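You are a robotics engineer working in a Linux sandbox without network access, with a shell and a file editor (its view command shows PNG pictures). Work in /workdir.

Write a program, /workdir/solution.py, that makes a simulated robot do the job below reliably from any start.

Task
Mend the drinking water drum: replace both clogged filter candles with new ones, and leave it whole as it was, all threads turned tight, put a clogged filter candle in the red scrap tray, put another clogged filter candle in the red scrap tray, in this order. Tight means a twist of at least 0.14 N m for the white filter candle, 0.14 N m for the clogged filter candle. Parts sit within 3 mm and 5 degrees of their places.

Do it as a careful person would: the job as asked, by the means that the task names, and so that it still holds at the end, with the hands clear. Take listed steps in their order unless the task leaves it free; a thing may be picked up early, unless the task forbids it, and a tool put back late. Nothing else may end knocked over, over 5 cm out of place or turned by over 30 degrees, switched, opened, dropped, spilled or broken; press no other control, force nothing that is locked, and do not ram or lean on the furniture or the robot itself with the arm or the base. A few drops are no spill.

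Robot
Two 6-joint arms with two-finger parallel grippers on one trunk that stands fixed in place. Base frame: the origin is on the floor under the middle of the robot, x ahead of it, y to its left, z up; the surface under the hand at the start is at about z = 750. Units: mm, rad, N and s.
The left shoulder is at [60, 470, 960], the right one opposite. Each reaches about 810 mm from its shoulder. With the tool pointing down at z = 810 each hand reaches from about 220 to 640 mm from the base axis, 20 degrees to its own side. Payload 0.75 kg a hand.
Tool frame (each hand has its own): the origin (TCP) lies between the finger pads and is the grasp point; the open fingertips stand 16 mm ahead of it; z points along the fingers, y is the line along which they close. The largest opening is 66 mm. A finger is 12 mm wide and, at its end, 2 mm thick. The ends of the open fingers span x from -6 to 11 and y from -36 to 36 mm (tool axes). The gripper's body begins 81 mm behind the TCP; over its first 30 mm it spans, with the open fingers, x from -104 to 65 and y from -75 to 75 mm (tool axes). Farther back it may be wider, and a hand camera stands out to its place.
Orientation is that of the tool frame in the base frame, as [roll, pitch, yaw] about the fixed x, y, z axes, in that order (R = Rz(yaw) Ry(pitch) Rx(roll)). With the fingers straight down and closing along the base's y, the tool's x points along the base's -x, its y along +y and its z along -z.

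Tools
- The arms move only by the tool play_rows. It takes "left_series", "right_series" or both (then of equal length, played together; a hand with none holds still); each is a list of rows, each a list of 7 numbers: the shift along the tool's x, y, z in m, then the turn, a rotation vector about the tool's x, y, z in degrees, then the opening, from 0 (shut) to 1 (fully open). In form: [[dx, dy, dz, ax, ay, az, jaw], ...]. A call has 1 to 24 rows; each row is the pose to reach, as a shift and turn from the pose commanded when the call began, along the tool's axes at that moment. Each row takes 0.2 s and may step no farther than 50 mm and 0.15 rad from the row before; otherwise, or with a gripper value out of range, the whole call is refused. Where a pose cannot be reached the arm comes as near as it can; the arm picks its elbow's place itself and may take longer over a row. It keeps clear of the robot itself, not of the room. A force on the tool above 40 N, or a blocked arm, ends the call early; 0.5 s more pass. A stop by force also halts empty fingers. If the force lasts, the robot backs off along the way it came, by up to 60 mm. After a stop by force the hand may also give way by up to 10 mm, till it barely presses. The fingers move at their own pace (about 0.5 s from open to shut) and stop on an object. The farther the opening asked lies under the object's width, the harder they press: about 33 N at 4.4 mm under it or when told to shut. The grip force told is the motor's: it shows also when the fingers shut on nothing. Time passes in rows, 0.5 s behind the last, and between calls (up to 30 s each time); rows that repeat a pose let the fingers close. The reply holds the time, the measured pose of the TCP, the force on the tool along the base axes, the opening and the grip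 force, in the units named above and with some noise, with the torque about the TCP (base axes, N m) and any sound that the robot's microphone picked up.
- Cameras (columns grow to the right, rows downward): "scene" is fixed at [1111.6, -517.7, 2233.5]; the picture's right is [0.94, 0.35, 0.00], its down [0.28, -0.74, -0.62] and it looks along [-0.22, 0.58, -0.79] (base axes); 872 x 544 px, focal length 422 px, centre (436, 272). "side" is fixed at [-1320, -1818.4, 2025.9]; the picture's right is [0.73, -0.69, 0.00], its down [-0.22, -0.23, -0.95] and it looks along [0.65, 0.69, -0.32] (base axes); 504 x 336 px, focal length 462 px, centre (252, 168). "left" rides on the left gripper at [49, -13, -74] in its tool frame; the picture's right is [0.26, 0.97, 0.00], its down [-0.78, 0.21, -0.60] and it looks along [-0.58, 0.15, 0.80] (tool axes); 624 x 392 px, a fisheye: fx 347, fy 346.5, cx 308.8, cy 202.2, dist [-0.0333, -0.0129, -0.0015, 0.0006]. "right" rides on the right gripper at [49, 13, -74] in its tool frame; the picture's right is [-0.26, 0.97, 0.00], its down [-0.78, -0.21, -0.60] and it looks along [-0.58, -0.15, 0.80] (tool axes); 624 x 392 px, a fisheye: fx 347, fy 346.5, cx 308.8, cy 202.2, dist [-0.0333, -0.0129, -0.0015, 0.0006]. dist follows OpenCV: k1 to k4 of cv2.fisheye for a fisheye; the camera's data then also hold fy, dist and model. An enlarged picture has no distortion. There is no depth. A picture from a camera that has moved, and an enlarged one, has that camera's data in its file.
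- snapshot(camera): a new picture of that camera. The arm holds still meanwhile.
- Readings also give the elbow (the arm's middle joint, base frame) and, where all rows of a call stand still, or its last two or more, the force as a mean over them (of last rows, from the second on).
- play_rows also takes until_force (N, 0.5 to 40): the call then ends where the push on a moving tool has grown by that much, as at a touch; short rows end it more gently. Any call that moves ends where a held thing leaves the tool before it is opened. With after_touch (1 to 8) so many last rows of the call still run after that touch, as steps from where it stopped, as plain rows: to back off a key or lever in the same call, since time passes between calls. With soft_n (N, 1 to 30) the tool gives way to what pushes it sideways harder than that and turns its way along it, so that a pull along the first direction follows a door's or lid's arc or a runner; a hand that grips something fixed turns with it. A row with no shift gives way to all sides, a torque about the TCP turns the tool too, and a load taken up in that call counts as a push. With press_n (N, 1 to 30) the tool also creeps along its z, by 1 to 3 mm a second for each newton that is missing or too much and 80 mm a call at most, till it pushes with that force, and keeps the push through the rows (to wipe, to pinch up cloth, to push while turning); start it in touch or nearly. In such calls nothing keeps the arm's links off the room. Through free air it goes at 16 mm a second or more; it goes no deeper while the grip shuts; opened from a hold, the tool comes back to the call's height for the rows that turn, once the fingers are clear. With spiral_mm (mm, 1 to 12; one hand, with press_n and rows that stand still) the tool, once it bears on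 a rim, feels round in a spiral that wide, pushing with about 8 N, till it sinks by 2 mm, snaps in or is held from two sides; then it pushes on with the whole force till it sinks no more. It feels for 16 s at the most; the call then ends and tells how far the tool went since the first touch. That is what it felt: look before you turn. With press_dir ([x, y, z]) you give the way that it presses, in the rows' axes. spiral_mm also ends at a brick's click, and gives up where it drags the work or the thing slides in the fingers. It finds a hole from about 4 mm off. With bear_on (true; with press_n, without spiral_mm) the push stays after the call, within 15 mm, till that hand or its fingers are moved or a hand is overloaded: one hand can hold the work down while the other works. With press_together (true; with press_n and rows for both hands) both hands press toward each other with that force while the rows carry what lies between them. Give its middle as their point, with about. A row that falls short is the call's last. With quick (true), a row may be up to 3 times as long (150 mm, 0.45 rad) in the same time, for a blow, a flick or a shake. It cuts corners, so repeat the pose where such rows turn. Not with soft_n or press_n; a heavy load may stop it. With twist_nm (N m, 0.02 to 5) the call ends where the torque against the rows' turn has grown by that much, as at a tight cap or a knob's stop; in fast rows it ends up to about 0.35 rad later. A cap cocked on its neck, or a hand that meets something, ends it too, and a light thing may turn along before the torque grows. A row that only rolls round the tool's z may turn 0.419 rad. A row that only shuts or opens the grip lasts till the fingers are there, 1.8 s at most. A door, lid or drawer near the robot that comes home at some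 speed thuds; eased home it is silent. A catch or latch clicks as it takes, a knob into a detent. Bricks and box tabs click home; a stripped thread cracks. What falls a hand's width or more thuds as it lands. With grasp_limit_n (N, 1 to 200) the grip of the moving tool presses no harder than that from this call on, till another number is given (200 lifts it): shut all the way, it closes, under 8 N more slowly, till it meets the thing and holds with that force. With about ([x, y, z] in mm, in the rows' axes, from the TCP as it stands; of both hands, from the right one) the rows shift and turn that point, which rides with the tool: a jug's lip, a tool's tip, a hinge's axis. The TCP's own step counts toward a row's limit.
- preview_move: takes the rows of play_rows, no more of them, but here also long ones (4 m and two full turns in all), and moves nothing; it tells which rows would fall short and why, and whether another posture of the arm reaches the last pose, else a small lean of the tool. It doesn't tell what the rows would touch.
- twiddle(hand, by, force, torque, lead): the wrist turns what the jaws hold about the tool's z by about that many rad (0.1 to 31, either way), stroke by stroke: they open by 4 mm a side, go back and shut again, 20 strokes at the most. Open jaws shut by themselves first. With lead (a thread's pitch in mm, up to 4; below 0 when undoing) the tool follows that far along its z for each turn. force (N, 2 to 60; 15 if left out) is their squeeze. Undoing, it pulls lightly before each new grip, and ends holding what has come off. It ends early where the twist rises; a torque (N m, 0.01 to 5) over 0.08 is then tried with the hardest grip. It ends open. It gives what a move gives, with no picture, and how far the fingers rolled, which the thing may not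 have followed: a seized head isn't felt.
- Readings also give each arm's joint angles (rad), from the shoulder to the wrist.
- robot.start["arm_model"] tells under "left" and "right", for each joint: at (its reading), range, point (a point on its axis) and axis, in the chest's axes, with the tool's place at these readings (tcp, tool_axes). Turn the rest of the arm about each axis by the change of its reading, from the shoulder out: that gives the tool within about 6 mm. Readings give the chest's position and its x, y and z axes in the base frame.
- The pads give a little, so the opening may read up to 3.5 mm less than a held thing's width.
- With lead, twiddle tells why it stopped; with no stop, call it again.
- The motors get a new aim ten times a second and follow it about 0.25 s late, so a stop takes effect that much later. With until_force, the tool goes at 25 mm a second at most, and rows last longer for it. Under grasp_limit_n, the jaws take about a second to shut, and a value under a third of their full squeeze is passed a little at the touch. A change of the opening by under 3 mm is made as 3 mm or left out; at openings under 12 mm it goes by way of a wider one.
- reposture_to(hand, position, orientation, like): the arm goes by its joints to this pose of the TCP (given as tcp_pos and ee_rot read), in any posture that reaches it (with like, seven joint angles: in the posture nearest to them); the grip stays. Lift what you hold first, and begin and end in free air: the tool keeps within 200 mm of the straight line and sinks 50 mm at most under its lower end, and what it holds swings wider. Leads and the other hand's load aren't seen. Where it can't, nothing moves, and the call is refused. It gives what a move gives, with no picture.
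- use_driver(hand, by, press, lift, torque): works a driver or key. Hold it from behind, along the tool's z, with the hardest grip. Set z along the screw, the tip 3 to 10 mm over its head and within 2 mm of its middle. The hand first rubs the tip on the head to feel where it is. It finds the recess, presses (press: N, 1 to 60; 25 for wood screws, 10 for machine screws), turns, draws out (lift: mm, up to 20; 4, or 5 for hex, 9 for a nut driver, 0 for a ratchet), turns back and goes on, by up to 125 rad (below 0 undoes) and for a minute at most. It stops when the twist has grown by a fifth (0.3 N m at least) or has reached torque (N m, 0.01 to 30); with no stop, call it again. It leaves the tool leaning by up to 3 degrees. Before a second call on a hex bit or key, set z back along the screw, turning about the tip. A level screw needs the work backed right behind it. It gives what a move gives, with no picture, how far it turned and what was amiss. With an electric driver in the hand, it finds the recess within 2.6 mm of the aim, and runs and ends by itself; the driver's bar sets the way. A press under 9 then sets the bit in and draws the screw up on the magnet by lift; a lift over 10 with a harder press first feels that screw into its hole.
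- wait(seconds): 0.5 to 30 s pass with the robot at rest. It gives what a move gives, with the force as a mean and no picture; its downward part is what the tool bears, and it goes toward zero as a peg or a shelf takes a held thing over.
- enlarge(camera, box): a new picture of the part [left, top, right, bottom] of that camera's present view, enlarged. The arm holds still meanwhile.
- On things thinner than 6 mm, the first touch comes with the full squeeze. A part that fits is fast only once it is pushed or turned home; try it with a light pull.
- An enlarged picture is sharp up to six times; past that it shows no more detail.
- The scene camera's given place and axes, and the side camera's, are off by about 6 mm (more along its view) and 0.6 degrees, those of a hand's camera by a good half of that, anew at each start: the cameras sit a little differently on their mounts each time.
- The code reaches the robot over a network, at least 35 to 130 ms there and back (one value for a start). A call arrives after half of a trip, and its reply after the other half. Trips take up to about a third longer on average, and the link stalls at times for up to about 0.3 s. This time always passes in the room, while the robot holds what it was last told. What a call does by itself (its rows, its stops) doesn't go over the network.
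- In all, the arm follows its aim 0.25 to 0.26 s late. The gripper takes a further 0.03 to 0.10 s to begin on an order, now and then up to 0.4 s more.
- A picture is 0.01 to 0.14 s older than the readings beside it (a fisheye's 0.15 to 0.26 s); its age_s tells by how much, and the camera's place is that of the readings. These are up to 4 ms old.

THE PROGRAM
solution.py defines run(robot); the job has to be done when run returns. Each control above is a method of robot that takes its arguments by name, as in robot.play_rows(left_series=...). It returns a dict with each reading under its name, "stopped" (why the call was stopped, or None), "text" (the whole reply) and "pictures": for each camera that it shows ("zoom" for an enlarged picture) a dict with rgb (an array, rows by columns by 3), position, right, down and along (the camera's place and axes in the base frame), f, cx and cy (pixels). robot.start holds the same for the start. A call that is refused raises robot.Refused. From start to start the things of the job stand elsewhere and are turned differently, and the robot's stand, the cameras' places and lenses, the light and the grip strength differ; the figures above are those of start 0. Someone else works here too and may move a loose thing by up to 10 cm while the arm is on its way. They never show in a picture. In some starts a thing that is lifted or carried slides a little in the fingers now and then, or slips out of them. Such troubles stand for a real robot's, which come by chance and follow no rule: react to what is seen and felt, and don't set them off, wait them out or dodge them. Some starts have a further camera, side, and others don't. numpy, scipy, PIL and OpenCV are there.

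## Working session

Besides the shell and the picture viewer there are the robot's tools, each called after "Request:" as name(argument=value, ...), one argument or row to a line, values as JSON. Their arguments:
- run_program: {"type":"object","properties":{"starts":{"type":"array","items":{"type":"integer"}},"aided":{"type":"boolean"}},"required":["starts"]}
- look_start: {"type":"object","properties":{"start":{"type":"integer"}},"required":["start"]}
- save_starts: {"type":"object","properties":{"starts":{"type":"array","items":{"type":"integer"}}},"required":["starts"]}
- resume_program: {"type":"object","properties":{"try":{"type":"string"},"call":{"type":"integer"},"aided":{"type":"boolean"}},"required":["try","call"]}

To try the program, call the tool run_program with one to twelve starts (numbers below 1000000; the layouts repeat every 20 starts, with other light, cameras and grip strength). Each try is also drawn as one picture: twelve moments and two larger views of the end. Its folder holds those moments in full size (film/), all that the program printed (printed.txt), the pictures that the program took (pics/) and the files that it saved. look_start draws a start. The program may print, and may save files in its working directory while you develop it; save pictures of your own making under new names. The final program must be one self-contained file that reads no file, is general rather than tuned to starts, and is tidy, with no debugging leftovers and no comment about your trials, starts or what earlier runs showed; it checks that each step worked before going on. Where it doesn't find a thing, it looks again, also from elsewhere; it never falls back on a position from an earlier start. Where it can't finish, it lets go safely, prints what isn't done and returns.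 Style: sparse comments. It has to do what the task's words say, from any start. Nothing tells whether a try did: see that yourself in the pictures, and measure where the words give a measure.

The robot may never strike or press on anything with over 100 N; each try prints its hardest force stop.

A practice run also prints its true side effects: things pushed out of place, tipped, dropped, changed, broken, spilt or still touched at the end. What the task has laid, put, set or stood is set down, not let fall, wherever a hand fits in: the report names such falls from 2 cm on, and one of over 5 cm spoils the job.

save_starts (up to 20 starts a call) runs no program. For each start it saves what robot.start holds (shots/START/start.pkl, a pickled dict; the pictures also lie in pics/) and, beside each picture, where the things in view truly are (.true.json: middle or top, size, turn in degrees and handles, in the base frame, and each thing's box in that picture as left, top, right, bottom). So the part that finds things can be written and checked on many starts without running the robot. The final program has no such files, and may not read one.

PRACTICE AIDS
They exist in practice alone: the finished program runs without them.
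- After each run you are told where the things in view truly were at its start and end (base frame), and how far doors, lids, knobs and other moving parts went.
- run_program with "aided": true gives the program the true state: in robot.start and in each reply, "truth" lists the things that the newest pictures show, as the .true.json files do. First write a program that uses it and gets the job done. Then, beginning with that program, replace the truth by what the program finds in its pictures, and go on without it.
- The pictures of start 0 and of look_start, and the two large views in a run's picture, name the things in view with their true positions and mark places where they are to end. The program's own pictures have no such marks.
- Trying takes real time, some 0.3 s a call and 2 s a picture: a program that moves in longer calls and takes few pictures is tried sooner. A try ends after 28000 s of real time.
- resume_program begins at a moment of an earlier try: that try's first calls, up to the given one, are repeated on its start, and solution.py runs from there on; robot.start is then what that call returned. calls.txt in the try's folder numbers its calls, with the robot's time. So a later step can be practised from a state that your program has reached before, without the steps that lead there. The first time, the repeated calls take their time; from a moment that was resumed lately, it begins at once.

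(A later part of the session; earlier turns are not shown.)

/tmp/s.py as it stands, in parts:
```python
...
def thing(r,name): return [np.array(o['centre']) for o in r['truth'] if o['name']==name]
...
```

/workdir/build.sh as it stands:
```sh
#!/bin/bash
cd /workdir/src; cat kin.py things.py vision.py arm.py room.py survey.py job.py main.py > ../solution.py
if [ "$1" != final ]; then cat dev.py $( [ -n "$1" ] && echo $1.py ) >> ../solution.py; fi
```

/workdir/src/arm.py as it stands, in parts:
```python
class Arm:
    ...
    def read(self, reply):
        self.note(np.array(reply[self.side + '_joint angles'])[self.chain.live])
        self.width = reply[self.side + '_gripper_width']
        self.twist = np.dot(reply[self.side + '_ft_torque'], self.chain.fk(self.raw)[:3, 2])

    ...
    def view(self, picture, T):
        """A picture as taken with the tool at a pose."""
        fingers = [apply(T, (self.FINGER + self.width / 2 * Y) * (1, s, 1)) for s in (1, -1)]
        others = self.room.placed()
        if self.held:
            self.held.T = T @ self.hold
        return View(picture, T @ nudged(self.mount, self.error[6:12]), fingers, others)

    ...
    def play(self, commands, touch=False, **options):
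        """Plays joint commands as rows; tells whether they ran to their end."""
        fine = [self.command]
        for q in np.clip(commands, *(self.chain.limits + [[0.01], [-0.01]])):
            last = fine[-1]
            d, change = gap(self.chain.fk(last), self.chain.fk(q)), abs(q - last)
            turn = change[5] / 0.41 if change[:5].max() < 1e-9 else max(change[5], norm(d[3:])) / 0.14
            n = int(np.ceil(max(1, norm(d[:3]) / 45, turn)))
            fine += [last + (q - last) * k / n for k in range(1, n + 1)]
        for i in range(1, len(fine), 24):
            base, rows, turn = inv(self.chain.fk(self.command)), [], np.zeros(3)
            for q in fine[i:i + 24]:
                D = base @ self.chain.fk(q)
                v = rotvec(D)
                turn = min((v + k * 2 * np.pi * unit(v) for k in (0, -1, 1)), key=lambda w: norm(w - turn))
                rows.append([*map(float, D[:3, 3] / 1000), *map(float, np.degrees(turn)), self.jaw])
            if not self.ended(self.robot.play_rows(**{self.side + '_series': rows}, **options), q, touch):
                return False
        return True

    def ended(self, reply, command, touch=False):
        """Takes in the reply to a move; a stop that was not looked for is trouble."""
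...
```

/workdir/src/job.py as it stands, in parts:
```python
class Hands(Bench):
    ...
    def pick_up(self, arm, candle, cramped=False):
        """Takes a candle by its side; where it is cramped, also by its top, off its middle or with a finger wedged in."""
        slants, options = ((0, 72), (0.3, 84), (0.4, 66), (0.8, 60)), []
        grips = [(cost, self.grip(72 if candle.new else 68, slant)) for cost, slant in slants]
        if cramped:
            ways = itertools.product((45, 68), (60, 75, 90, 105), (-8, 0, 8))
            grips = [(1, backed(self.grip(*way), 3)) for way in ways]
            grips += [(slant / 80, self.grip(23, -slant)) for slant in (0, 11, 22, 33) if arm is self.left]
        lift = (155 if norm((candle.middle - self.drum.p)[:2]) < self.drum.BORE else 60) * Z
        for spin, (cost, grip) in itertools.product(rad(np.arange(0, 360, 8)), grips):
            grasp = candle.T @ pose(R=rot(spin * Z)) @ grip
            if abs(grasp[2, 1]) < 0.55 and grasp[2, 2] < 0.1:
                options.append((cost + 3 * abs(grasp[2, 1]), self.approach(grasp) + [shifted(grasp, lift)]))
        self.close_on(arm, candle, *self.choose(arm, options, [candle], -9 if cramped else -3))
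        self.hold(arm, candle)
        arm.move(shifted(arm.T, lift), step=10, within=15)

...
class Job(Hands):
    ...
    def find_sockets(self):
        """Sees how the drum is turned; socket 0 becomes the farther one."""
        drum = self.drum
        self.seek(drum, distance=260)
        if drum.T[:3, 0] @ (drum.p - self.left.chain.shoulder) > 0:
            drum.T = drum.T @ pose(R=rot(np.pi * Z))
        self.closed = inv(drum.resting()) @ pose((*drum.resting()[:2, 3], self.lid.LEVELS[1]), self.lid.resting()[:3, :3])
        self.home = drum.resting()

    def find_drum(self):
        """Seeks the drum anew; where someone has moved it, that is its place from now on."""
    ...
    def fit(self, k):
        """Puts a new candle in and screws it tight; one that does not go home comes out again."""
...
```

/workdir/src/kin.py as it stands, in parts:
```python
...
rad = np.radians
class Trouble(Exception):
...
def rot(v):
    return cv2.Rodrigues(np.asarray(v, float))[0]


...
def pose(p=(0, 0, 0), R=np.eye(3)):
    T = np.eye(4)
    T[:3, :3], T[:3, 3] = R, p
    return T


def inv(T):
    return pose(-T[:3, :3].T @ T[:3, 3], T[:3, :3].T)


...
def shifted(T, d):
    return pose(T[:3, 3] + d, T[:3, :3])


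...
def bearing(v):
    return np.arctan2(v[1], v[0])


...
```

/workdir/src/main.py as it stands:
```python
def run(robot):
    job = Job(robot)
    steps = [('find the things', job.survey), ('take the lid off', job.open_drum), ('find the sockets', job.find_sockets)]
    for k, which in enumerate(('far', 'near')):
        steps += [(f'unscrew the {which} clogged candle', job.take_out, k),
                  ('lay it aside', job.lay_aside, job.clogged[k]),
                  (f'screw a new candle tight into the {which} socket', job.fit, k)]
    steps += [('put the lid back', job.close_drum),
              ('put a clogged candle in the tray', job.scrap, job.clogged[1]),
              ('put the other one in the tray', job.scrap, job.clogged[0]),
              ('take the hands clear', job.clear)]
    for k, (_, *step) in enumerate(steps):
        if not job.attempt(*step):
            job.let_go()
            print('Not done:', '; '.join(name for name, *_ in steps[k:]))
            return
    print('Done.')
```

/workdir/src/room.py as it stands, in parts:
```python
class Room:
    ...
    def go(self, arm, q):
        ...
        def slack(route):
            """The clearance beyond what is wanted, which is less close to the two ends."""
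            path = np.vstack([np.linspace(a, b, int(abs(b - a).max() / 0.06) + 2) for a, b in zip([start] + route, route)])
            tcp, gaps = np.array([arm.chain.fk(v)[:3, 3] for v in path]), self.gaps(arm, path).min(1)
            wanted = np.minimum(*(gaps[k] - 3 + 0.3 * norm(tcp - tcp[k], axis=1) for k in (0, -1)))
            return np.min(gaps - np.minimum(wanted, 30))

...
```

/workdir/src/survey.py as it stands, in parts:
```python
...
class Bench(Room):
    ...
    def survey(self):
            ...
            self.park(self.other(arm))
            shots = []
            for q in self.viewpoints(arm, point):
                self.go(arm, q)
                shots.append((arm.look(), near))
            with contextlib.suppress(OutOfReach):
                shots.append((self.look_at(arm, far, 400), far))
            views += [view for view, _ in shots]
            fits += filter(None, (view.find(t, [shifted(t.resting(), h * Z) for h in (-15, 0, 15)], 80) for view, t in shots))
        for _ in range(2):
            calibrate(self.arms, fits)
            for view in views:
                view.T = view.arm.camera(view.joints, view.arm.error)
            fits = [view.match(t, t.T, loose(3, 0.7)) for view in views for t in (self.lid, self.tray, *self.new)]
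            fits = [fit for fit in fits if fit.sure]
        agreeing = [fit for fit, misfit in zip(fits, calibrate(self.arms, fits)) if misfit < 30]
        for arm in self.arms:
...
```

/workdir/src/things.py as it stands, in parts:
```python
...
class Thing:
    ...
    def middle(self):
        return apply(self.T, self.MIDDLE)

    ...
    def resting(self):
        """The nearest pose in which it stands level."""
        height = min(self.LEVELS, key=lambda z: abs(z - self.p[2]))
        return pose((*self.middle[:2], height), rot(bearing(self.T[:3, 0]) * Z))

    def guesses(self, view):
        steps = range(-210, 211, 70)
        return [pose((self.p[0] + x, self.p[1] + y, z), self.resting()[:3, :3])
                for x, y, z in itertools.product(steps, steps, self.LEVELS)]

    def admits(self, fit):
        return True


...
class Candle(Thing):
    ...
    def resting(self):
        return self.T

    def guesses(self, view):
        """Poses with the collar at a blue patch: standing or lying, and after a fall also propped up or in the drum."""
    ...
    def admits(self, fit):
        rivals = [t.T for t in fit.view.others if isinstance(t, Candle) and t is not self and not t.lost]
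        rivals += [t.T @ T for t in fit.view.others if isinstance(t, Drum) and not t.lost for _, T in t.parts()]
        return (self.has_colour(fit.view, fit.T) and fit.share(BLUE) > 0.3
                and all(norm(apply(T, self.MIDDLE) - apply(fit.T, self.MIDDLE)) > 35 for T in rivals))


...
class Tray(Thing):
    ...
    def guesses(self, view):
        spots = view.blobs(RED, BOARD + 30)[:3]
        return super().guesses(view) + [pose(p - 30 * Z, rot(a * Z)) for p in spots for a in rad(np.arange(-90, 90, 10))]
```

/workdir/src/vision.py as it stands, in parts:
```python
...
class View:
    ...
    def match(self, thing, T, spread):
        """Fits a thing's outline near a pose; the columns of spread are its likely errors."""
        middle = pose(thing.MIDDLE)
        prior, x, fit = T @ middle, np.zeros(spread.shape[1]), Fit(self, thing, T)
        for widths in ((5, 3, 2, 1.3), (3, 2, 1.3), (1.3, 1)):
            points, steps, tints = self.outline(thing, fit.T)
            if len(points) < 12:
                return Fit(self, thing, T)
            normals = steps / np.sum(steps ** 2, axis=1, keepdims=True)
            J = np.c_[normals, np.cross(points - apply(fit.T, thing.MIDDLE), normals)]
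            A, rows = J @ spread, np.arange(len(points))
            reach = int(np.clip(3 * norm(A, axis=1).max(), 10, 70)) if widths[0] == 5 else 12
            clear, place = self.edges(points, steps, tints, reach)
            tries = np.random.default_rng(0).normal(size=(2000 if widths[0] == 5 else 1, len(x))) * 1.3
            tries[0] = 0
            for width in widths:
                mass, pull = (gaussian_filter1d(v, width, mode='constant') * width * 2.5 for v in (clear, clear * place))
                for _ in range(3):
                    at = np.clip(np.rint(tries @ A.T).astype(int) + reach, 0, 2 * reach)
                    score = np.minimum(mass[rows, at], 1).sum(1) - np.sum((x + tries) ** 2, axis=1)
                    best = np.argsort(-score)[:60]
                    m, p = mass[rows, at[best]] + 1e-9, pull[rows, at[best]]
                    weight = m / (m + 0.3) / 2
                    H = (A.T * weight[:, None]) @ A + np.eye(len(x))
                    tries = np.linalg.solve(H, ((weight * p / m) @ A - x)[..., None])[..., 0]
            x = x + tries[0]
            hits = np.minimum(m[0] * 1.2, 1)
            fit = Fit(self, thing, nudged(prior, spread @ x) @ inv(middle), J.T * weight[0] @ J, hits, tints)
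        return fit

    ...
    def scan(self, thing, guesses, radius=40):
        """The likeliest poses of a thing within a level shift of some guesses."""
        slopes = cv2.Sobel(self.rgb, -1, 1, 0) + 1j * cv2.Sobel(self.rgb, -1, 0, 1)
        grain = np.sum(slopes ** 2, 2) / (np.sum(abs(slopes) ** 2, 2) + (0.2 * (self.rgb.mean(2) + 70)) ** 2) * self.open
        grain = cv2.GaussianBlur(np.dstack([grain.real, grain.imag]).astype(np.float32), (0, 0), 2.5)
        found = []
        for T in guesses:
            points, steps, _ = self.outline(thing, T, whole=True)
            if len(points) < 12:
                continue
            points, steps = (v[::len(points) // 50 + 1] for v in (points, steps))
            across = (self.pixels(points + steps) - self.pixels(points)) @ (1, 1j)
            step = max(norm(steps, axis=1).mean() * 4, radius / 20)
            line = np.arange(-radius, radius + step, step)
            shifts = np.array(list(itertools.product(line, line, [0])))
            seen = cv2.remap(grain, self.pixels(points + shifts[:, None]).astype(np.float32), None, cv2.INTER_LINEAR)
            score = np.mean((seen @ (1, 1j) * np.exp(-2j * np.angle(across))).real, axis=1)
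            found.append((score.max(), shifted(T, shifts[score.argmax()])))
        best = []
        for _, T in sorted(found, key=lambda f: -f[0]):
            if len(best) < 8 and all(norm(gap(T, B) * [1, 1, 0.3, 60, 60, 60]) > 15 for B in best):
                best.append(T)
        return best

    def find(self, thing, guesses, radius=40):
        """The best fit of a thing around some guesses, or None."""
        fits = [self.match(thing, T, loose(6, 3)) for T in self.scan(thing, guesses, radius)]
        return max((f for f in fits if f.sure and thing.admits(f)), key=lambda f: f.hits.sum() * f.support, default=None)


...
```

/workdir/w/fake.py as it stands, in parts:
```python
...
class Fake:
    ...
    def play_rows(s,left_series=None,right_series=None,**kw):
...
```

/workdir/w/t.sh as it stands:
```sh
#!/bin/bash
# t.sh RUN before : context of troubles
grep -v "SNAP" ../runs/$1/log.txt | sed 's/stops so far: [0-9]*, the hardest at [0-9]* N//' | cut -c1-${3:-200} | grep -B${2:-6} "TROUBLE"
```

```bash
cd /workdir && cp -r src old/src_ctx7b
./build.sh final && cat src/kin.py && awk 'length>120{print FILENAME":"FNR": "length}' src/{kin,things,vision,arm,room,survey,job,main}.py; python3 -m pyflakes solution.py 2>&1 | head; wc solution.py
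```

```text
import contextlib
import itertools

import cv2
import numpy as np
from scipy.ndimage import gaussian_filter1d
from scipy.spatial.transform import Rotation

X, Y, Z = np.eye(3)
norm = np.linalg.norm
rad = np.radians


class Trouble(Exception):
    pass


class OutOfReach(Trouble):
    pass


def unit(v):
    v = np.asarray(v, float)
    return v / (norm(v, axis=-1, keepdims=True) + 1e-12)


def rot(v):
    return cv2.Rodrigues(np.asarray(v, float))[0]


def rotvec(R):
    return Rotation.from_matrix(R[:3, :3]).as_rotvec()


def pose(p=(0, 0, 0), R=np.eye(3)):
    T = np.eye(4)
    T[:3, :3], T[:3, 3] = R, p
    return T


def inv(T):
    return pose(-T[:3, :3].T @ T[:3, 3], T[:3, :3].T)


def apply(T, points):
    return np.asarray(points, float) @ T[:3, :3].T + T[:3, 3]


def gap(A, B):
    """Shift and turn that take pose A to pose B, in base axes."""
    return np.r_[B[:3, 3] - A[:3, 3], rotvec(B[:3, :3] @ A[:3, :3].T)]


def nudged(T, d):
    return pose(T[:3, 3] + d[:3], rot(d[3:]) @ T[:3, :3])


def shifted(T, d):
    return pose(T[:3, 3] + d, T[:3, :3])


def backed(T, distance):
    return shifted(T, -distance * T[:3, 2])


def heading(angle):
    return np.array([np.cos(angle), np.sin(angle), 0.0])


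def bearing(v):
    return np.arctan2(v[1], v[0])


def downward(azimuth, lean=0.0, roll=0.0):
    """Axes with z down, leant out toward the azimuth; at roll 0, x lies on the near side."""
    return rot(azimuth * Z) @ rot((np.pi - lean) * Y) @ rot(roll * Z)


class Chain:
    """An arm's kinematics: waist, shoulder, elbow and a wrist whose three axes meet."""

    def __init__(self, start, side):
        model = start['arm_model'][side]
        self.live = [i for i, a in enumerate(model['axis']) if norm(a) > 0.5]
        self.limits = np.array(model['range'])[self.live].T
        upright, axes, points = np.eye(4), [], []
        for i in self.live:
            axis, point = unit(model['axis'][i]), np.array(model['point'][i])
            axes.append(upright[:3, :3] @ axis)
            points.append(apply(upright, point))
            turn = rot(-model['at'][i] * axis)
            upright = upright @ pose(point - turn @ point, turn)
        self.sign = np.sign(np.sum(axes, axis=1))
        self.shoulder = points[1] + start['chest position']
        upper = points[2] - points[1]
        self.crank = np.arctan2(upper[0], upper[2])
        self.links = norm(upper), norm(points[4] - points[2]), norm(apply(upright, model['tcp']) - points[4])

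    def frames(self, q):
        """Poses of the elbow, the wrist and the tool."""
        a = q * self.sign
        R = rot(a[0] * Z) @ rot((a[1] + self.crank) * Y)
        elbow = pose(self.shoulder + self.links[0] * R[:, 2], R @ rot((a[2] - self.crank) * Y))
        wrist = elbow @ pose(self.links[1] * Z, rot(a[3] * Z) @ rot(a[4] * Y))
        return elbow, wrist, wrist @ pose(self.links[2] * Z, rot(a[5] * Z))

    def fk(self, q):
        return self.frames(q)[2]

    def stretch(self, T):
        """How many mm the wrist could go farther out."""
        return sum(self.links[:2]) - norm(backed(T, self.links[2])[:3, 3] - self.shoulder)

    def ik(self, T):
        """The posture with the elbow up and the wrist bent down that gives a pose, or None."""
        upper, fore, hand = self.links
        d = backed(T, hand)[:3, 3] - self.shoulder
        span = norm(d)
        if not 100 < span < upper + fore:
            return None
        rise = np.arccos((upper ** 2 + span ** 2 - fore ** 2) / (2 * upper * span))
        bend = np.arccos((span ** 2 - upper ** 2 - fore ** 2) / (2 * upper * fore))
        a = [bearing(d), np.arccos(d[2] / span) - rise - self.crank, bend + self.crank]
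        M = (rot(a[0] * Z) @ rot((a[1] + a[2]) * Y)).T @ T[:3, :3]
        return self.sign * np.r_[a, bearing(M[:, 2]), np.arccos(np.clip(M[2, 2], -1, 1)), np.arctan2(M[2, 1], -M[2, 0])]
src/things.py:244: 121
src/vision.py:109: 121
src/vision.py:135: 121
src/vision.py:159: 121
src/room.py:98: 123
src/survey.py:156: 126
src/job.py:61: 122
src/job.py:228: 122
src/main.py:5: 122
python3.13: No module named pyflakes
 1626  9124 75953 solution.py
```

```bash
cd /workdir && python3 - <<'EOF'
def edit(p,*pairs):
    s=open('src/'+p).read()
    for a,b in pairs:
        assert s.count(a)==1,(p,a,s.count(a)); s=s.replace(a,b)
    open('src/'+p,'w').write(s)
edit('kin.py',
 ("import contextlib\n",'''"""Replaces the two clogged filter candles of a water drum, and puts them in the scrap tray.

Things are found by fitting their outlines to the pictures of the hand cameras. The left hand works on the drum,
the right one at the candle holder and the tray. Poses are 4 x 4 matrices in the base frame, in mm and rad.
"""
import contextlib
'''),
 ("        return self.sign * np.r_[a, bearing(M[:, 2]), np.arccos(np.clip(M[2, 2], -1, 1)), np.arctan2(M[2, 1], -M[2, 0])]",
  "        a += [bearing(M[:, 2]), np.arccos(np.clip(M[2, 2], -1, 1)), np.arctan2(M[2, 1], -M[2, 0])]\n        return self.sign * a"))
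edit('things.py',
 ("        return super().guesses(view) + [pose(p - 30 * Z, rot(a * Z)) for p in spots for a in rad(np.arange(-90, 90, 10))]",
  "        return super().guesses(view) + [pose(p - 30 * Z, rot(a * Z)) for p in spots for a in rad(range(-90, 90, 10))]"))
edit('vision.py',
 ("                mass, pull = (gaussian_filter1d(v, width, mode='constant') * width * 2.5 for v in (clear, clear * place))",
  "                mass, pull = gaussian_filter1d([clear, clear * place], width, mode='constant') * width * 2.5"),
 ("        grain = np.sum(slopes ** 2, 2) / (np.sum(abs(slopes) ** 2, 2) + (0.2 * (self.rgb.mean(2) + 70)) ** 2) * self.open",
  "        faint = 0.2 * (self.rgb.mean(2) + 70)\n        grain = np.sum(slopes ** 2, 2) / (np.sum(abs(slopes) ** 2, 2) + faint ** 2) * self.open"),
 ("        return max((f for f in fits if f.sure and thing.admits(f)), key=lambda f: f.hits.sum() * f.support, default=None)",
  "        fits = [fit for fit in fits if fit.sure and thing.admits(fit)]\n        return max(fits, key=lambda fit: fit.hits.sum() * fit.support, default=None)"))
edit('arm.py',
 ("""            if not self.ended(self.robot.play_rows(**{self.side + '_series': rows}, **options), q, touch):
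                return False
""","""            try:
                reply = self.robot.play_rows(**{self.side + '_series': rows}, **options)
            except self.robot.Refused as refusal:
                raise Trouble(f'a move of the {self.side} arm was refused') from refusal
            if not self.ended(reply, q, touch):
                return False
"""))
edit('room.py',
 ("            path = np.vstack([np.linspace(a, b, int(abs(b - a).max() / 0.06) + 2) for a, b in zip([start] + route, route)])",
  "            legs = zip([start] + route, route)\n            path = np.vstack([np.linspace(a, b, int(abs(b - a).max() / 0.06) + 2) for a, b in legs])"))
edit('survey.py',
 ("            fits += filter(None, (view.find(t, [shifted(t.resting(), h * Z) for h in (-15, 0, 15)], 80) for view, t in shots))",
  "            for view, thing in shots:\n                fit = view.find(thing, [shifted(thing.resting(), h * Z) for h in (-15, 0, 15)], 80)\n                fits += [fit] if fit else []"))
edit('job.py',
 ('"""Takes a candle by its side; where it is cramped, also by its top, off its middle or with a finger wedged in."""',
  '"""Takes a candle by its side; where it is cramped, also by its top or off its middle."""'),
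 ("        self.closed = inv(drum.resting()) @ pose((*drum.resting()[:2, 3], self.lid.LEVELS[1]), self.lid.resting()[:3, :3])\n        self.home = drum.resting()\n",
  "        self.home = drum.resting()\n        self.closed = inv(self.home) @ pose((*self.home[:2, 3], self.lid.LEVELS[1]), self.lid.resting()[:3, :3])\n"))
edit('main.py',
 ("    steps = [('find the things', job.survey), ('take the lid off', job.open_drum), ('find the sockets', job.find_sockets)]",
  "    steps = [('find the things', job.survey),\n             ('take the lid off', job.open_drum),\n             ('find the sockets', job.find_sockets)]"))
EOF
./build.sh final; awk 'length>120{print FILENAME":"FNR": "length}' solution.py
python3 - <<'EOF'
import ast,collections,re
src=open('/workdir/solution.py').read(); t=ast.parse(src)
words=collections.Counter(re.findall(r'[A-Za-z_]\w*',src))
print('once:',[w for w,c in words.items() if c==1 and re.search(r'(def |class |self\.|^\s*|, )'+w+r'\b\s*(\(|=[^=]|,.*= )',src,re.M)][:80])
for f in ast.walk(t):
    if isinstance(f,ast.FunctionDef):
        st={n.id for n in ast.walk(f) if isinstance(n,ast.Name) and isinstance(n.ctx,ast.Store)}|{a.arg for a in f.args.args}
        ld={n.id for n in ast.walk(f) if isinstance(n,ast.Name) and isinstance(n.ctx,ast.Load)}
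        u=st-ld-{'_','self'}
        if u: print(f.name,u)
EOF
grep -n "#" solution.py
```

```text
once: ['endpoint', 'borderMode', 'prepend', 'mode', 'default', 'orientation', 'run']
hides {'eye'}
guesses {'view'}
admits {'fit'}
562:    # Likely errors of the joints' zeros, of the camera's place and turn on the hand, and of the arm's stand.
575:        # How far each joint comes to rest from its command, after rising and after falling.
831:                # The robot stops where the readings, right or wrong, bring its hands together.
1427:            # A thread that has only just caught lets go only after it has been turned in a little.
```

```bash
cd /workdir && ./build.sh && cd w && (timeout 280 python3 fake.py 3 2>&1 | tail -2 > fa.txt & TAG=b timeout 280 python3 fake.py 19 122=lean,0,0,0 2>&1 | tail -4; wait; cat fa.txt); grep "FAKE\|TROUBLE" fake_19b.txt | cut -c1-150; ls ../runs/020_start0 ../runs/020_start0/pics | head -20; df -h /workdir | tail -1; du -sh ../runs
```

```text
Trouble: the clogged candle slipped out of the left hand.
Done.
19 t 847 calls 540 {'new0': [0, 0], 'new1': [1, 0]} {'lid': [0.0, -0.0, 210.0], 'clogged0': [4.0, 43.0, 25.0], 'clogged1': [4.0, -43.0, 25.0]}
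Done.
3 t 855 calls 540 {'new0': [0, np.float64(1.1102230246251565e-16)], 'new1': [1, 0]} {'lid': [0.0, -0.0, 210.0], 'clogged0': [-4.0, -43.0, 25.0], 'clogged1': [4.0, 43.0, 25.0]}
FAKE lean clogged0
!! TROUBLE the clogged candle slipped out of the left hand ['take_out', 'move', 'follow', 'play', 'ended', 'check_loads']
../runs/020_start0:
calls.txt
film
film.png
log.pkl
log.txt
pics
printed.txt
solution.py

../runs/020_start0/pics:
000_left.json
000_left.png
000_right.json
000_right.png
000_scene.json
000_scene.png
000_side.json
000_side.png
006_left.json
/dev/vda        252G  9.3G   72G  12% /
7.8G	../runs
```

Request:
run_program(
  starts=[60,61,62,63,64,65,66,67,68,69,70,71],
  aided=true,
)

```text
start 60: the program ran to its end; ended at 1172 s after 674 calls; force stops 0; side effects: none; picture: runs/021_start60/film.png
truly, at the start (base frame, mm): drum lid middle [430.0, 250.0, 930.0], turned -90.0 degrees; white filter candle middle [335.0, -195.0, 826.0], turned -90.0 degrees; white filter candle middle [335.0, -285.0, 826.0], turned -90.0 degrees; scrap top [473.0, -235.0, 763.0], turned -90.0 degrees; filter drum middle [430.0, 250.0, 838.0], turned -90.0 degrees; red scrap tray middle [473.0, -235.0, 786.0], turned -90.0 degrees; filter board middle [565.0, 50.0, 762.0], turned -90.0 degrees
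truly, at the end (base frame, mm): drum lid middle [419.0, 264.0, 930.0], turned -87.0 degrees; white filter candle middle [419.0, 214.0, 849.0], turned -1.0 degrees; clogged filter candle middle [475.0, -196.0, 787.0], turned -91.0 degrees; clogged filter candle middle [473.0, -278.0, 787.0], turned -81.0 degrees; scrap top [474.0, -236.0, 763.0], turned -90.0 degrees
Trouble: the clogged candle slipped out of the left hand.
Trouble: the lid slipped out of the left hand.
Done.

start 61: the program ran to its end; ended at 1160 s after 652 calls; force stops 0; side effects: none; picture: runs/021_start61/film.png
truly, at the start (base frame, mm): drum lid middle [430.0, 150.0, 930.0], turned -90.0 degrees; white filter candle middle [335.0, -295.0, 826.0], turned -90.0 degrees; white filter candle middle [335.0, -385.0, 826.0], turned -90.0 degrees; scrap top [473.0, -335.0, 763.0], turned -90.0 degrees; filter drum middle [430.0, 150.0, 838.0], turned -90.0 degrees; red scrap tray middle [473.0, -335.0, 786.0], turned -90.0 degrees; filter board middle [565.0, -50.0, 762.0], turned -90.0 degrees
truly, at the end (base frame, mm): drum lid middle [418.0, 156.0, 930.0], turned -91.0 degrees; white filter candle middle [420.0, 206.0, 849.0], turned 59.0 degrees; white filter candle middle [415.0, 106.0, 849.0], turned 11.0 degrees; clogged filter candle middle [476.0, -294.0, 788.0], turned 99.0 degrees; clogged filter candle middle [472.0, -374.0, 787.0], turned -99.0 degrees; scrap top [475.0, -334.0, 763.0], turned -90.0 degrees
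Done.

start 62: the program ran to its end; ended at 2031 s after 1157 calls; force stops 0; side effects: none; picture: runs/021_start62/film.png
truly, at the start (base frame, mm): drum lid middle [530.0, 250.0, 930.0], turned -90.0 degrees; white filter candle middle [435.0, -195.0, 826.0], turned -90.0 degrees; white filter candle middle [435.0, -285.0, 826.0], turned -90.0 degrees; scrap top [573.0, -235.0, 763.0], turned -90.0 degrees; red scrap tray middle [573.0, -235.0, 786.0], turned -90.0 degrees
truly, at the end (base frame, mm): drum lid middle [528.0, 246.0, 930.0], turned -90.0 degrees; white filter candle middle [529.0, 295.0, 849.0], turned 34.0 degrees; white filter candle middle [526.0, 195.0, 849.0], turned 149.0 degrees; clogged filter candle middle [577.0, -279.0, 787.0], turned -109.0 degrees; clogged filter candle middle [581.0, -192.0, 787.0], turned 102.0 degrees; scrap top [573.0, -235.0, 763.0], turned -90.0 degrees
Trouble: the drum was not seen at its place.
Trouble: the drum was not seen at its place.
Trouble: the drum was not seen at its place.
Trouble: the drum was not seen at its place.
Trouble: the drum was not seen at its place.
Trouble: the drum was not seen at its place.
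Trouble: the drum was not seen at its place.
Done.

start 63: the program ran to its end; ended at 1157 s after 644 calls; force stops 0; side effects: none; picture: runs/021_start63/film.png
truly, at the start (base frame, mm): drum lid middle [430.0, 150.0, 930.0], turned -90.0 degrees; white filter candle middle [335.0, -295.0, 826.0], turned -90.0 degrees; white filter candle middle [335.0, -385.0, 826.0], turned -90.0 degrees; scrap top [473.0, -335.0, 763.0], turned -90.0 degrees; filter drum middle [430.0, 150.0, 838.0], turned -90.0 degrees; red scrap tray middle [473.0, -335.0, 786.0], turned -90.0 degrees; filter board middle [565.0, -50.0, 762.0], turned -90.0 degrees
truly, at the end (base frame, mm): drum lid middle [417.0, 172.0, 930.0], turned -90.0 degrees; white filter candle middle [416.0, 221.0, 849.0], turned 64.0 degrees; white filter candle middle [413.0, 121.0, 849.0], turned 18.0 degrees; clogged filter candle middle [476.0, -379.0, 787.0], turned 100.0 degrees; clogged filter candle middle [477.0, -293.0, 787.0], turned -99.0 degrees; scrap top [475.0, -334.0, 763.0], turned -90.0 degrees
Done.

start 64: the program ran to its end; ended at 1162 s after 661 calls; force stops 0; side effects: none; picture: runs/021_start64/film.png
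truly, at the start (base frame, mm): drum lid middle [430.0, 250.0, 930.0], turned -90.0 degrees; white filter candle middle [335.0, -195.0, 826.0], turned -90.0 degrees; white filter candle middle [335.0, -285.0, 826.0], turned -90.0 degrees; scrap top [473.0, -235.0, 763.0], turned -90.0 degrees; filter drum middle [430.0, 250.0, 838.0], turned -90.0 degrees; red scrap tray middle [473.0, -235.0, 786.0], turned -90.0 degrees; filter board middle [565.0, 50.0, 762.0], turned -90.0 degrees
truly, at the end (base frame, mm): drum lid middle [419.0, 268.0, 930.0], turned -92.0 degrees; white filter candle middle [422.0, 319.0, 849.0], turned 142.0 degrees; white filter candle middle [417.0, 219.0, 849.0], turned 1.0 degrees; clogged filter candle middle [475.0, -190.0, 788.0], turned 99.0 degrees; clogged filter candle middle [476.0, -277.0, 787.0], turned 97.0 degrees; scrap top [475.0, -234.0, 763.0], turned -90.0 degrees
Done.

start 65: the program ran to its end; ended at 1177 s after 700 calls; force stops 0; side effects: none; picture: runs/021_start65/film.png
truly, at the start (base frame, mm): drum lid middle [480.0, 350.0, 930.0], turned -90.0 degrees; white filter candle middle [385.0, -95.0, 826.0], turned -90.0 degrees; white filter candle middle [385.0, -185.0, 826.0], turned -90.0 degrees; scrap top [523.0, -135.0, 763.0], turned -90.0 degrees; red scrap tray middle [523.0, -135.0, 786.0], turned -90.0 degrees; filter drum middle [480.0, 350.0, 838.0], turned -90.0 degrees
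truly, at the end (base frame, mm): drum lid middle [480.0, 364.0, 930.0], turned -93.0 degrees; white filter candle middle [480.0, 415.0, 849.0], turned -83.0 degrees; white filter candle middle [476.0, 315.0, 849.0], turned 117.0 degrees; clogged filter candle middle [527.0, -179.0, 787.0], turned -111.0 degrees; clogged filter candle middle [536.0, -97.0, 787.0], turned -89.0 degrees; scrap top [525.0, -134.0, 763.0], turned -90.0 degrees
Done.

start 66: the program ran to its end; ended at 1210 s after 701 calls; force stops 0; side effects: none; picture: runs/021_start66/film.png
truly, at the start (base frame, mm): drum lid middle [430.0, 200.0, 930.0], turned -90.0 degrees; white filter candle middle [335.0, -245.0, 826.0], turned -90.0 degrees; white filter candle middle [335.0, -335.0, 826.0], turned -90.0 degrees; scrap top [473.0, -285.0, 763.0], turned -90.0 degrees; red scrap tray middle [473.0, -285.0, 786.0], turned -90.0 degrees; filter drum middle [430.0, 200.0, 838.0], turned -90.0 degrees; filter board middle [565.0, 0.0, 762.0], turned -90.0 degrees
truly, at the end (base frame, mm): drum lid middle [425.0, 203.0, 930.0], turned -87.0 degrees; white filter candle middle [423.0, 254.0, 849.0], turned 133.0 degrees; white filter candle middle [424.0, 154.0, 849.0], turned -19.0 degrees; clogged filter candle middle [472.0, -244.0, 788.0], turned -91.0 degrees; clogged filter candle middle [473.0, -323.0, 787.0], turned 82.0 degrees; scrap top [475.0, -284.0, 763.0], turned -90.0 degrees
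Done.

start 67: the program ran to its end; ended at 1146 s after 687 calls; force stops 0; side effects: none; picture: runs/021_start67/film.png
truly, at the start (base frame, mm): drum lid middle [430.0, 350.0, 930.0], turned -90.0 degrees; white filter candle middle [335.0, -95.0, 826.0], turned -90.0 degrees; white filter candle middle [335.0, -185.0, 826.0], turned -90.0 degrees; scrap top [473.0, -135.0, 763.0], turned -90.0 degrees; filter drum middle [430.0, 350.0, 838.0], turned -90.0 degrees; red scrap tray middle [473.0, -135.0, 786.0], turned -90.0 degrees; filter board middle [565.0, 150.0, 762.0], turned -90.0 degrees
truly, at the end (base frame, mm): drum lid middle [422.0, 357.0, 930.0], turned -92.0 degrees; white filter candle middle [421.0, 407.0, 849.0], turned 75.0 degrees; white filter candle middle [417.0, 307.0, 849.0], turned 9.0 degrees; clogged filter candle middle [484.0, -96.0, 787.0], turned -88.0 degrees; clogged filter candle middle [483.0, -177.0, 787.0], turned 86.0 degrees; scrap top [476.0, -135.0, 763.0], turned -90.0 degrees
Done.

start 68: the program ran to its end; ended at 1177 s after 673 calls; force stops 0; side effects: none; picture: runs/021_start68/film.png
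truly, at the start (base frame, mm): drum lid middle [480.0, 350.0, 930.0], turned -90.0 degrees; white filter candle middle [385.0, -95.0, 826.0], turned -90.0 degrees; white filter candle middle [385.0, -185.0, 826.0], turned -90.0 degrees; scrap top [523.0, -135.0, 763.0], turned -90.0 degrees; filter drum middle [480.0, 350.0, 838.0], turned -90.0 degrees; red scrap tray middle [523.0, -135.0, 786.0], turned -90.0 degrees
truly, at the end (base frame, mm): drum lid middle [476.0, 351.0, 930.0], turned -88.0 degrees; white filter candle middle [472.0, 400.0, 849.0], turned -81.0 degrees; white filter candle middle [475.0, 300.0, 849.0], turned 24.0 degrees; clogged filter candle middle [532.0, -180.0, 788.0], turned -111.0 degrees; clogged filter candle middle [535.0, -88.0, 787.0], turned 109.0 degrees; scrap top [524.0, -134.0, 763.0], turned -90.0 degrees
Done.

start 69: the program ran to its end; ended at 1112 s after 607 calls; force stops 0; side effects: none; picture: runs/021_start69/film.png
truly, at the start (base frame, mm): drum lid middle [430.0, 250.0, 930.0], turned -90.0 degrees; white filter candle middle [335.0, -195.0, 826.0], turned -90.0 degrees; white filter candle middle [335.0, -285.0, 826.0], turned -90.0 degrees; scrap top [473.0, -235.0, 763.0], turned -90.0 degrees; filter drum middle [430.0, 250.0, 838.0], turned -90.0 degrees; red scrap tray middle [473.0, -235.0, 786.0], turned -90.0 degrees; filter board middle [565.0, 50.0, 762.0], turned -90.0 degrees
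truly, at the end (base frame, mm): drum lid middle [415.0, 246.0, 930.0], turned -92.0 degrees; white filter candle middle [417.0, 296.0, 849.0], turned 138.0 degrees; white filter candle middle [412.0, 196.0, 849.0], turned -3.0 degrees; clogged filter candle middle [477.0, -193.0, 787.0], turned 98.0 degrees; clogged filter candle middle [465.0, -276.0, 787.0], turned -100.0 degrees; scrap top [476.0, -234.0, 763.0], turned -90.0 degrees
Done.

start 70: the program ran to its end; ended at 1314 s after 807 calls; force stops 2, the hardest at 40 N; side effects: none; picture: runs/021_start70/film.png
truly, at the start (base frame, mm): drum lid middle [530.0, 150.0, 930.0], turned -90.0 degrees; white filter candle middle [435.0, -295.0, 826.0], turned -90.0 degrees; white filter candle middle [435.0, -385.0, 826.0], turned -90.0 degrees; scrap top [573.0, -335.0, 763.0], turned -90.0 degrees
truly, at the end (base frame, mm): drum lid middle [528.0, 158.0, 930.0], turned -85.0 degrees; white filter candle middle [527.0, 207.0, 849.0], turned 12.0 degrees; white filter candle middle [526.0, 107.0, 849.0], turned 52.0 degrees; clogged filter candle middle [576.0, -295.0, 787.0], turned 98.0 degrees; clogged filter candle middle [576.0, -383.0, 787.0], turned -105.0 degrees; scrap top [574.0, -335.0, 763.0], turned -90.0 degrees
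Trouble: the clogged candle is not free of its thread.
Trouble: the clogged candle is not free of its thread.
Done.

start 71: the program ran to its end; ended at 1246 s after 728 calls; force stops 0; side effects: none; picture: runs/021_start71/film.png
truly, at the start (base frame, mm): drum lid middle [480.0, 200.0, 930.0], turned -90.0 degrees; white filter candle middle [385.0, -245.0, 826.0], turned -90.0 degrees; white filter candle middle [385.0, -335.0, 826.0], turned -90.0 degrees; scrap top [523.0, -285.0, 763.0], turned -90.0 degrees; filter drum middle [480.0, 200.0, 838.0], turned -90.0 degrees; red scrap tray middle [523.0, -285.0, 786.0], turned -90.0 degrees; filter board middle [615.0, 0.0, 762.0], turned -90.0 degrees
truly, at the end (base frame, mm): drum lid middle [475.0, 201.0, 930.0], turned -89.0 degrees; white filter candle middle [472.0, 249.0, 849.0], turned 123.0 degrees; white filter candle middle [474.0, 149.0, 849.0], turned 24.0 degrees; clogged filter candle middle [524.0, -244.0, 787.0], turned 98.0 degrees; clogged filter candle middle [533.0, -329.0, 787.0], turned 86.0 degrees; scrap top [525.0, -284.0, 763.0], turned -90.0 degrees
Done.
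```

```bash
cd /workdir/w && grep -n "TROUBLE\|^== " ../runs/021_start62/log.txt | cut -c1-200; ./t.sh 021_start62 3 210 | head -50
```

```text
1:== wrapped [] try 0 t0
88:== open_drum [] try 0 t159.8
115:== find_sockets [] try 0 t208.6
127:== take_out [0] try 0 t230.2
235:== lay_aside ['clogged0'] try 0 t372.4
286:== fit [0] try 0 t437.2
337:!! TROUBLE the drum was not seen at its place ['fit', 'put_in', 'see']
339:== fit [0] try 1 t534.6
420:!! TROUBLE the drum was not seen at its place ['fit', 'put_in', 'see']
422:== fit [0] try 2 t674.8
486:!! TROUBLE the drum was not seen at its place ['fit', 'put_in', 'see']
488:== fit [0] try 3 t776.5
554:!! TROUBLE the drum was not seen at its place ['fit', 'put_in', 'see']
556:== fit [0] try 4 t871.7
769:== take_out [1] try 0 t1113.3
869:== lay_aside ['clogged1'] try 0 t1234.2
910:== fit [1] try 0 t1286.7
987:!! TROUBLE the drum was not seen at its place ['fit', 'put_in', 'see']
989:== fit [1] try 1 t1395.2
1061:!! TROUBLE the drum was not seen at its place ['fit', 'put_in', 'see']
1063:== fit [1] try 2 t1498.1
1128:!! TROUBLE the drum was not seen at its place ['fit', 'put_in', 'see']
1130:== fit [1] try 3 t1583.2
1392:== close_drum [] try 0 t1863.1
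1469:== scrap ['clogged1'] try 0 t1951.0
1511:== scrap ['clogged0'] try 0 t1993.1
1545:== clear [] try 0 t2026.2
#242 t530.9 put_in.go l 17 [482.7, 227.0, 1163.4] q [ 0.55  0.28  0.88 -0.06  1.62  0.2 ] F [6.1, -4.9, -2.9] tw 0.04 w 46.1
#243 t532.8 put_in.go l 7 [511.1, 211.8, 1050.7] q [ 0.54  0.51  0.88 -0.06  1.62  0.21] F [-1.5, 2.8, 1.7] tw 0.03 w 46.1
     track drum 0.41/198 [513.9 249.1 837.5] tilt 0.4 yaw 86.2 err [-6.1 -5.9 -0.5] moved [-0.7 -2.7 -0.5] UNSURE
!! TROUBLE the drum was not seen at its place ['fit', 'put_in', 'see']
--
#301 t670.8 put_in.go l 17 [478.5, 226.5, 1163.6] q [ 0.55  0.27  0.91 -0.06  1.6  -0.19] F [2.1, -2.1, -8.5] tw 0.05 w 46.1
#302 t673.0 put_in.go l 8 [511.3, 209.3, 1044.5] q [ 0.55  0.52  0.88 -0.06  1.62 -0.19] F [-21.3, 12.9, -12.8] tw -0.02 w 46.1
     track drum 0.28/165 [514.6 249.7 838.3] tilt 0.2 yaw 86.9 err [-5.4 -5.3  0.3] moved [-0.8 -0.8  0.3] UNSURE
!! TROUBLE the drum was not seen at its place ['fit', 'put_in', 'see']
--
#349 t773.1 put_in.go l 19 [496.7, 215.8, 1110.1] q [ 0.55  0.4   0.87 -0.06  1.64  0.22] F [-4.6, 2.8, -13.1] tw 0.02 w 46.1
#350 t774.9 put_in.go l 6 [512.1, 208.1, 1046.8] q [ 0.55  0.53  0.86 -0.07  1.63  0.23] F [-22.6, 13.8, -13.4] tw 0.01 w 46.1
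     track drum 0.48/202 [514.  249.1 837.5] tilt 0.3 yaw 86.4 err [-6.  -5.9 -0.5] moved [-0.1 -1.4 -0.5] UNSURE
!! TROUBLE the drum was not seen at its place ['fit', 'put_in', 'see']
--
#397 t868.5 put_in.go l 14 [488.5, 220.2, 1088.7] q [ 0.55  0.27  1.15 -0.06  1.41 -0.19] F [16.8, -10.7, 3.7] tw 0.0 w 46.1
#398 t870.1 put_in.go l 5 [497.4, 217.5, 1042.3] q [ 0.55  0.36  1.16 -0.07  1.41 -0.18] F [1.8, -0.8, 4.4] tw -0.01 w 46.1
     track drum 0.44/162 [513.6 249.5 837.7] tilt 0.3 yaw 85.1 err [-6.4 -5.5 -0.3] moved [-0.4 -2.5 -0.3] UNSURE
!! TROUBLE the drum was not seen at its place ['fit', 'put_in', 'see']
--
#739 t1391.5 put_in.go l 20 [496.5, 305.7, 1166.0] q [ 0.38  0.27  0.87 -0.04  1.72 -0.19] F [2.8, -2.1, -7.2] tw 0.03 w 46.3
#740 t1393.6 put_in.go l 8 [535.4, 294.6, 1044.5] q [ 0.37  0.54  0.84 -0.05  1.73 -0.22] F [-22.9, 9.3, -11.8] tw 0.01 w 46.3
     track drum 0.45/175 [526.3 237.2 838.6] tilt 0.1 yaw 87.4 err [-4.7 -6.8  0.6] moved [ 1.3 -1.1  0.6] UNSURE
!! TROUBLE the drum was not seen at its place ['fit', 'put_in', 'see']
--
#790 t1493.5 put_in.go l 16 [463.7, 126.1, 1191.4] q [ 0.59  0.17  1.1   0.34  1.14 -0.72] F [13.6, -9.1, 6.0] tw -0.0 w 46.3
#791 t1496.7 put_in.go l 13 [528.2, 291.8, 1042.2] q [ 0.39  0.42  1.05 -0.06  1.54 -0.18] F [-21.0, 8.5, -11.9] tw 0.02 w 46.3
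     track drum 0.40/175 [524.1 236.  834.5] tilt 0.4 yaw 88.0 err [-6.9 -8.  -3.5] moved [-3.6 -2.6 -3.5] UNSURE
!! TROUBLE the drum was not seen at its place ['fit', 'put_in', 'see']
--
#839 t1579.8 put_in.go l 18 [501.2, 302.1, 1164.8] q [ 0.39  0.32  0.8  -0.05  1.76 -0.98] F [1.5, -1.4, -9.1] tw 0.05 w 46.3
#840 t1581.8 put_in.go l 7 [533.0, 291.9, 1039.0] q [ 0.38  0.56  0.83 -0.04  1.75 -1.01] F [-6.3, 1.7, -1.7] tw -0.02 w 46.3
     track drum 0.43/145 [527.4 237.5 834.2] tilt 5.3 yaw 84.5 err [-3.6 -6.5 -3.8] moved [-3.6 -5.9 -4.1] UNSURE
!! TROUBLE the drum was not seen at its place ['fit', 'put_in', 'see']
```

```bash
cd /workdir/w && grep -n "TROUBLE\|^== " ../runs/021_start70/log.txt | cut -c1-200; grep -B9 -A3 TROUBLE ../runs/021_start70/log.txt | sed 's/stops so far: [0-9]*, the hardest at [0-9]* N//' | cut -c1-230
```

```text
1:== wrapped [] try 0 t0
74:== open_drum [] try 0 t121.7
102:== find_sockets [] try 0 t174.9
109:== take_out [0] try 0 t182.4
230:!! TROUBLE the clogged candle is not free of its thread ['take_out']
234:== take_out [0] try 1 t351.2
258:!! TROUBLE the clogged candle is not free of its thread ['take_out']
262:== take_out [0] try 2 t384.6
290:== lay_aside ['clogged0'] try 0 t419.9
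336:== fit [0] try 0 t483.0
542:== take_out [1] try 0 t716.4
652:== lay_aside ['clogged1'] try 0 t859.9
700:== fit [1] try 0 t921.3
921:== close_drum [] try 0 t1168.6
983:== scrap ['clogged1'] try 0 t1229.0
1024:== scrap ['clogged0'] try 0 t1270.3
1062:== clear [] try 0 t1309.9
     turn True undone 23.92
#159 t335.2 turn.press l 2 [497.8, 121.8, 895.8] q [ 0.67  0.85  0.78 -0.    1.53 -2.55] F [-10.3, 6.9, 9.3] tw 0.09 w 45.8 
#160 t340.7 turn.roll l 24 [499.3, 122.9, 896.2] q [0.67 0.84 0.8  0.   1.52 0.95] F [0.3, 0.0, 12.1] tw 0.13 w 45.8 
#161 t341.6 turn.roll l 2 [499.2, 123.1, 896.1] q [0.67 0.84 0.8  0.   1.52 1.25] F [15.2, -10.7, 18.4] tw 0.15 w 45.8 
     turn True undone 27.71
#162 t343.4 take_out.move l 6 [499.4, 121.5, 919.5] q [0.67 0.84 0.72 0.   1.59 1.26] F [-2.3, 0.9, -10.3] tw 0.0 w 45.8 
#163 SNAP l logged.take_out drum[704,333,780]y-90t0 whit[435,-295,826]y-90t0 whit[435,-385,826]y-90t0 clog[499,219,849]y-90t0 clog[498,118,879]y63t1 DRUM[498,169,838]y-90t0 filt[846,-56,892]y-90t0
     track drum 0.46/136 [501.3 169.7 839. ] tilt 0.3 yaw 89.0 err [3.3 0.7 1. ] moved [1.7 1.3 1. ] UNSURE
#164 t346.1 take_out.move l 7 [498.6, 123.7, 895.7] q [ 0.67  0.83  0.82 -0.    1.5   1.22] F [21.2, -17.6, 15.6] tw -0.02 w 45.6 
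!! TROUBLE the clogged candle is not free of its thread ['take_out']
#165 t347.0 release.press l 2 [498.4, 123.5, 895.9] q [ 0.67  0.83  0.82 -0.    1.5   1.22] F [-13.2, 9.6, -9.6] tw -0.01 w 45.6 
#166 t349.0 release.grip l 2 [498.6, 123.6, 896.1] q [ 0.67  0.83  0.82 -0.    1.5   1.22] F [-7.2, 6.4, -2.3] tw 0.01 w 57.6 
#167 t351.2 release.move l 8 [498.8, 124.0, 978.0] q [ 0.67  0.84  0.52 -0.01  1.77  1.22] F [-26.4, 19.3, -8.2] tw -0.01 w 57.6 
--
     turn True undone 23.95
#179 t370.2 turn.press l 2 [496.0, 121.7, 893.6] q [ 0.67  0.85  0.79  0.    1.53 -2.67] F [-12.3, 11.5, 8.5] tw -0.04 w 45.8 
#180 t375.6 turn.roll l 24 [500.4, 122.8, 893.8] q [ 0.67  0.85  0.79 -0.    1.52  0.81] F [13.5, -7.1, 14.6] tw 0.11 w 45.8 
#181 t376.8 turn.roll l 2 [500.0, 123.6, 894.0] q [ 0.67  0.85  0.79 -0.    1.52  1.11] F [-3.4, 7.1, 8.3] tw 0.11 w 45.8 
     turn True undone 27.73
#182 t378.4 take_out.move l 5 [495.1, 119.9, 906.2] q [0.68 0.85 0.75 0.01 1.57 1.12] F [-2.5, 2.9, -10.4] tw 0.03 w 45.8 
#183 SNAP l logged.take_out drum[704,333,780]y-90t0 whit[435,-295,826]y-90t0 whit[435,-385,826]y-90t0 clog[497,219,849]y-91t0 clog[491,116,868]y-148t0 DRUM[496,169,838]y-91t0 filt[846,-56,892]y-90t0
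     track drum 0.47/92 [500.9 170.9 838.5] tilt 0.4 yaw 89.7 err [4.9 1.9 0.5] moved [0.6 2.8 0.5] UNSURE
#184 t380.0 take_out.move l 4 [500.8, 122.3, 894.4] q [0.67 0.85 0.78 0.   1.52 1.09] F [4.3, -6.0, 9.6] tw -0.03 w 46.3 
!! TROUBLE the clogged candle is not free of its thread ['take_out']
#185 t381.0 release.press l 2 [501.3, 122.1, 894.0] q [0.67 0.85 0.79 0.   1.52 1.09] F [-4.2, 2.5, 2.9] tw -0.03 w 45.8 
#186 t382.4 release.grip l 2 [501.3, 122.1, 894.1] q [0.67 0.85 0.79 0.   1.52 1.09] F [-6.6, 5.6, -2.3] tw -0.03 w 57.8 
#187 t384.6 release.move l 8 [501.5, 123.6, 962.6] q [ 0.67  0.87  0.52 -0.    1.76  1.09] F [-25.4, 20.2, -8.4] tw -0.07 w 57.8 
```

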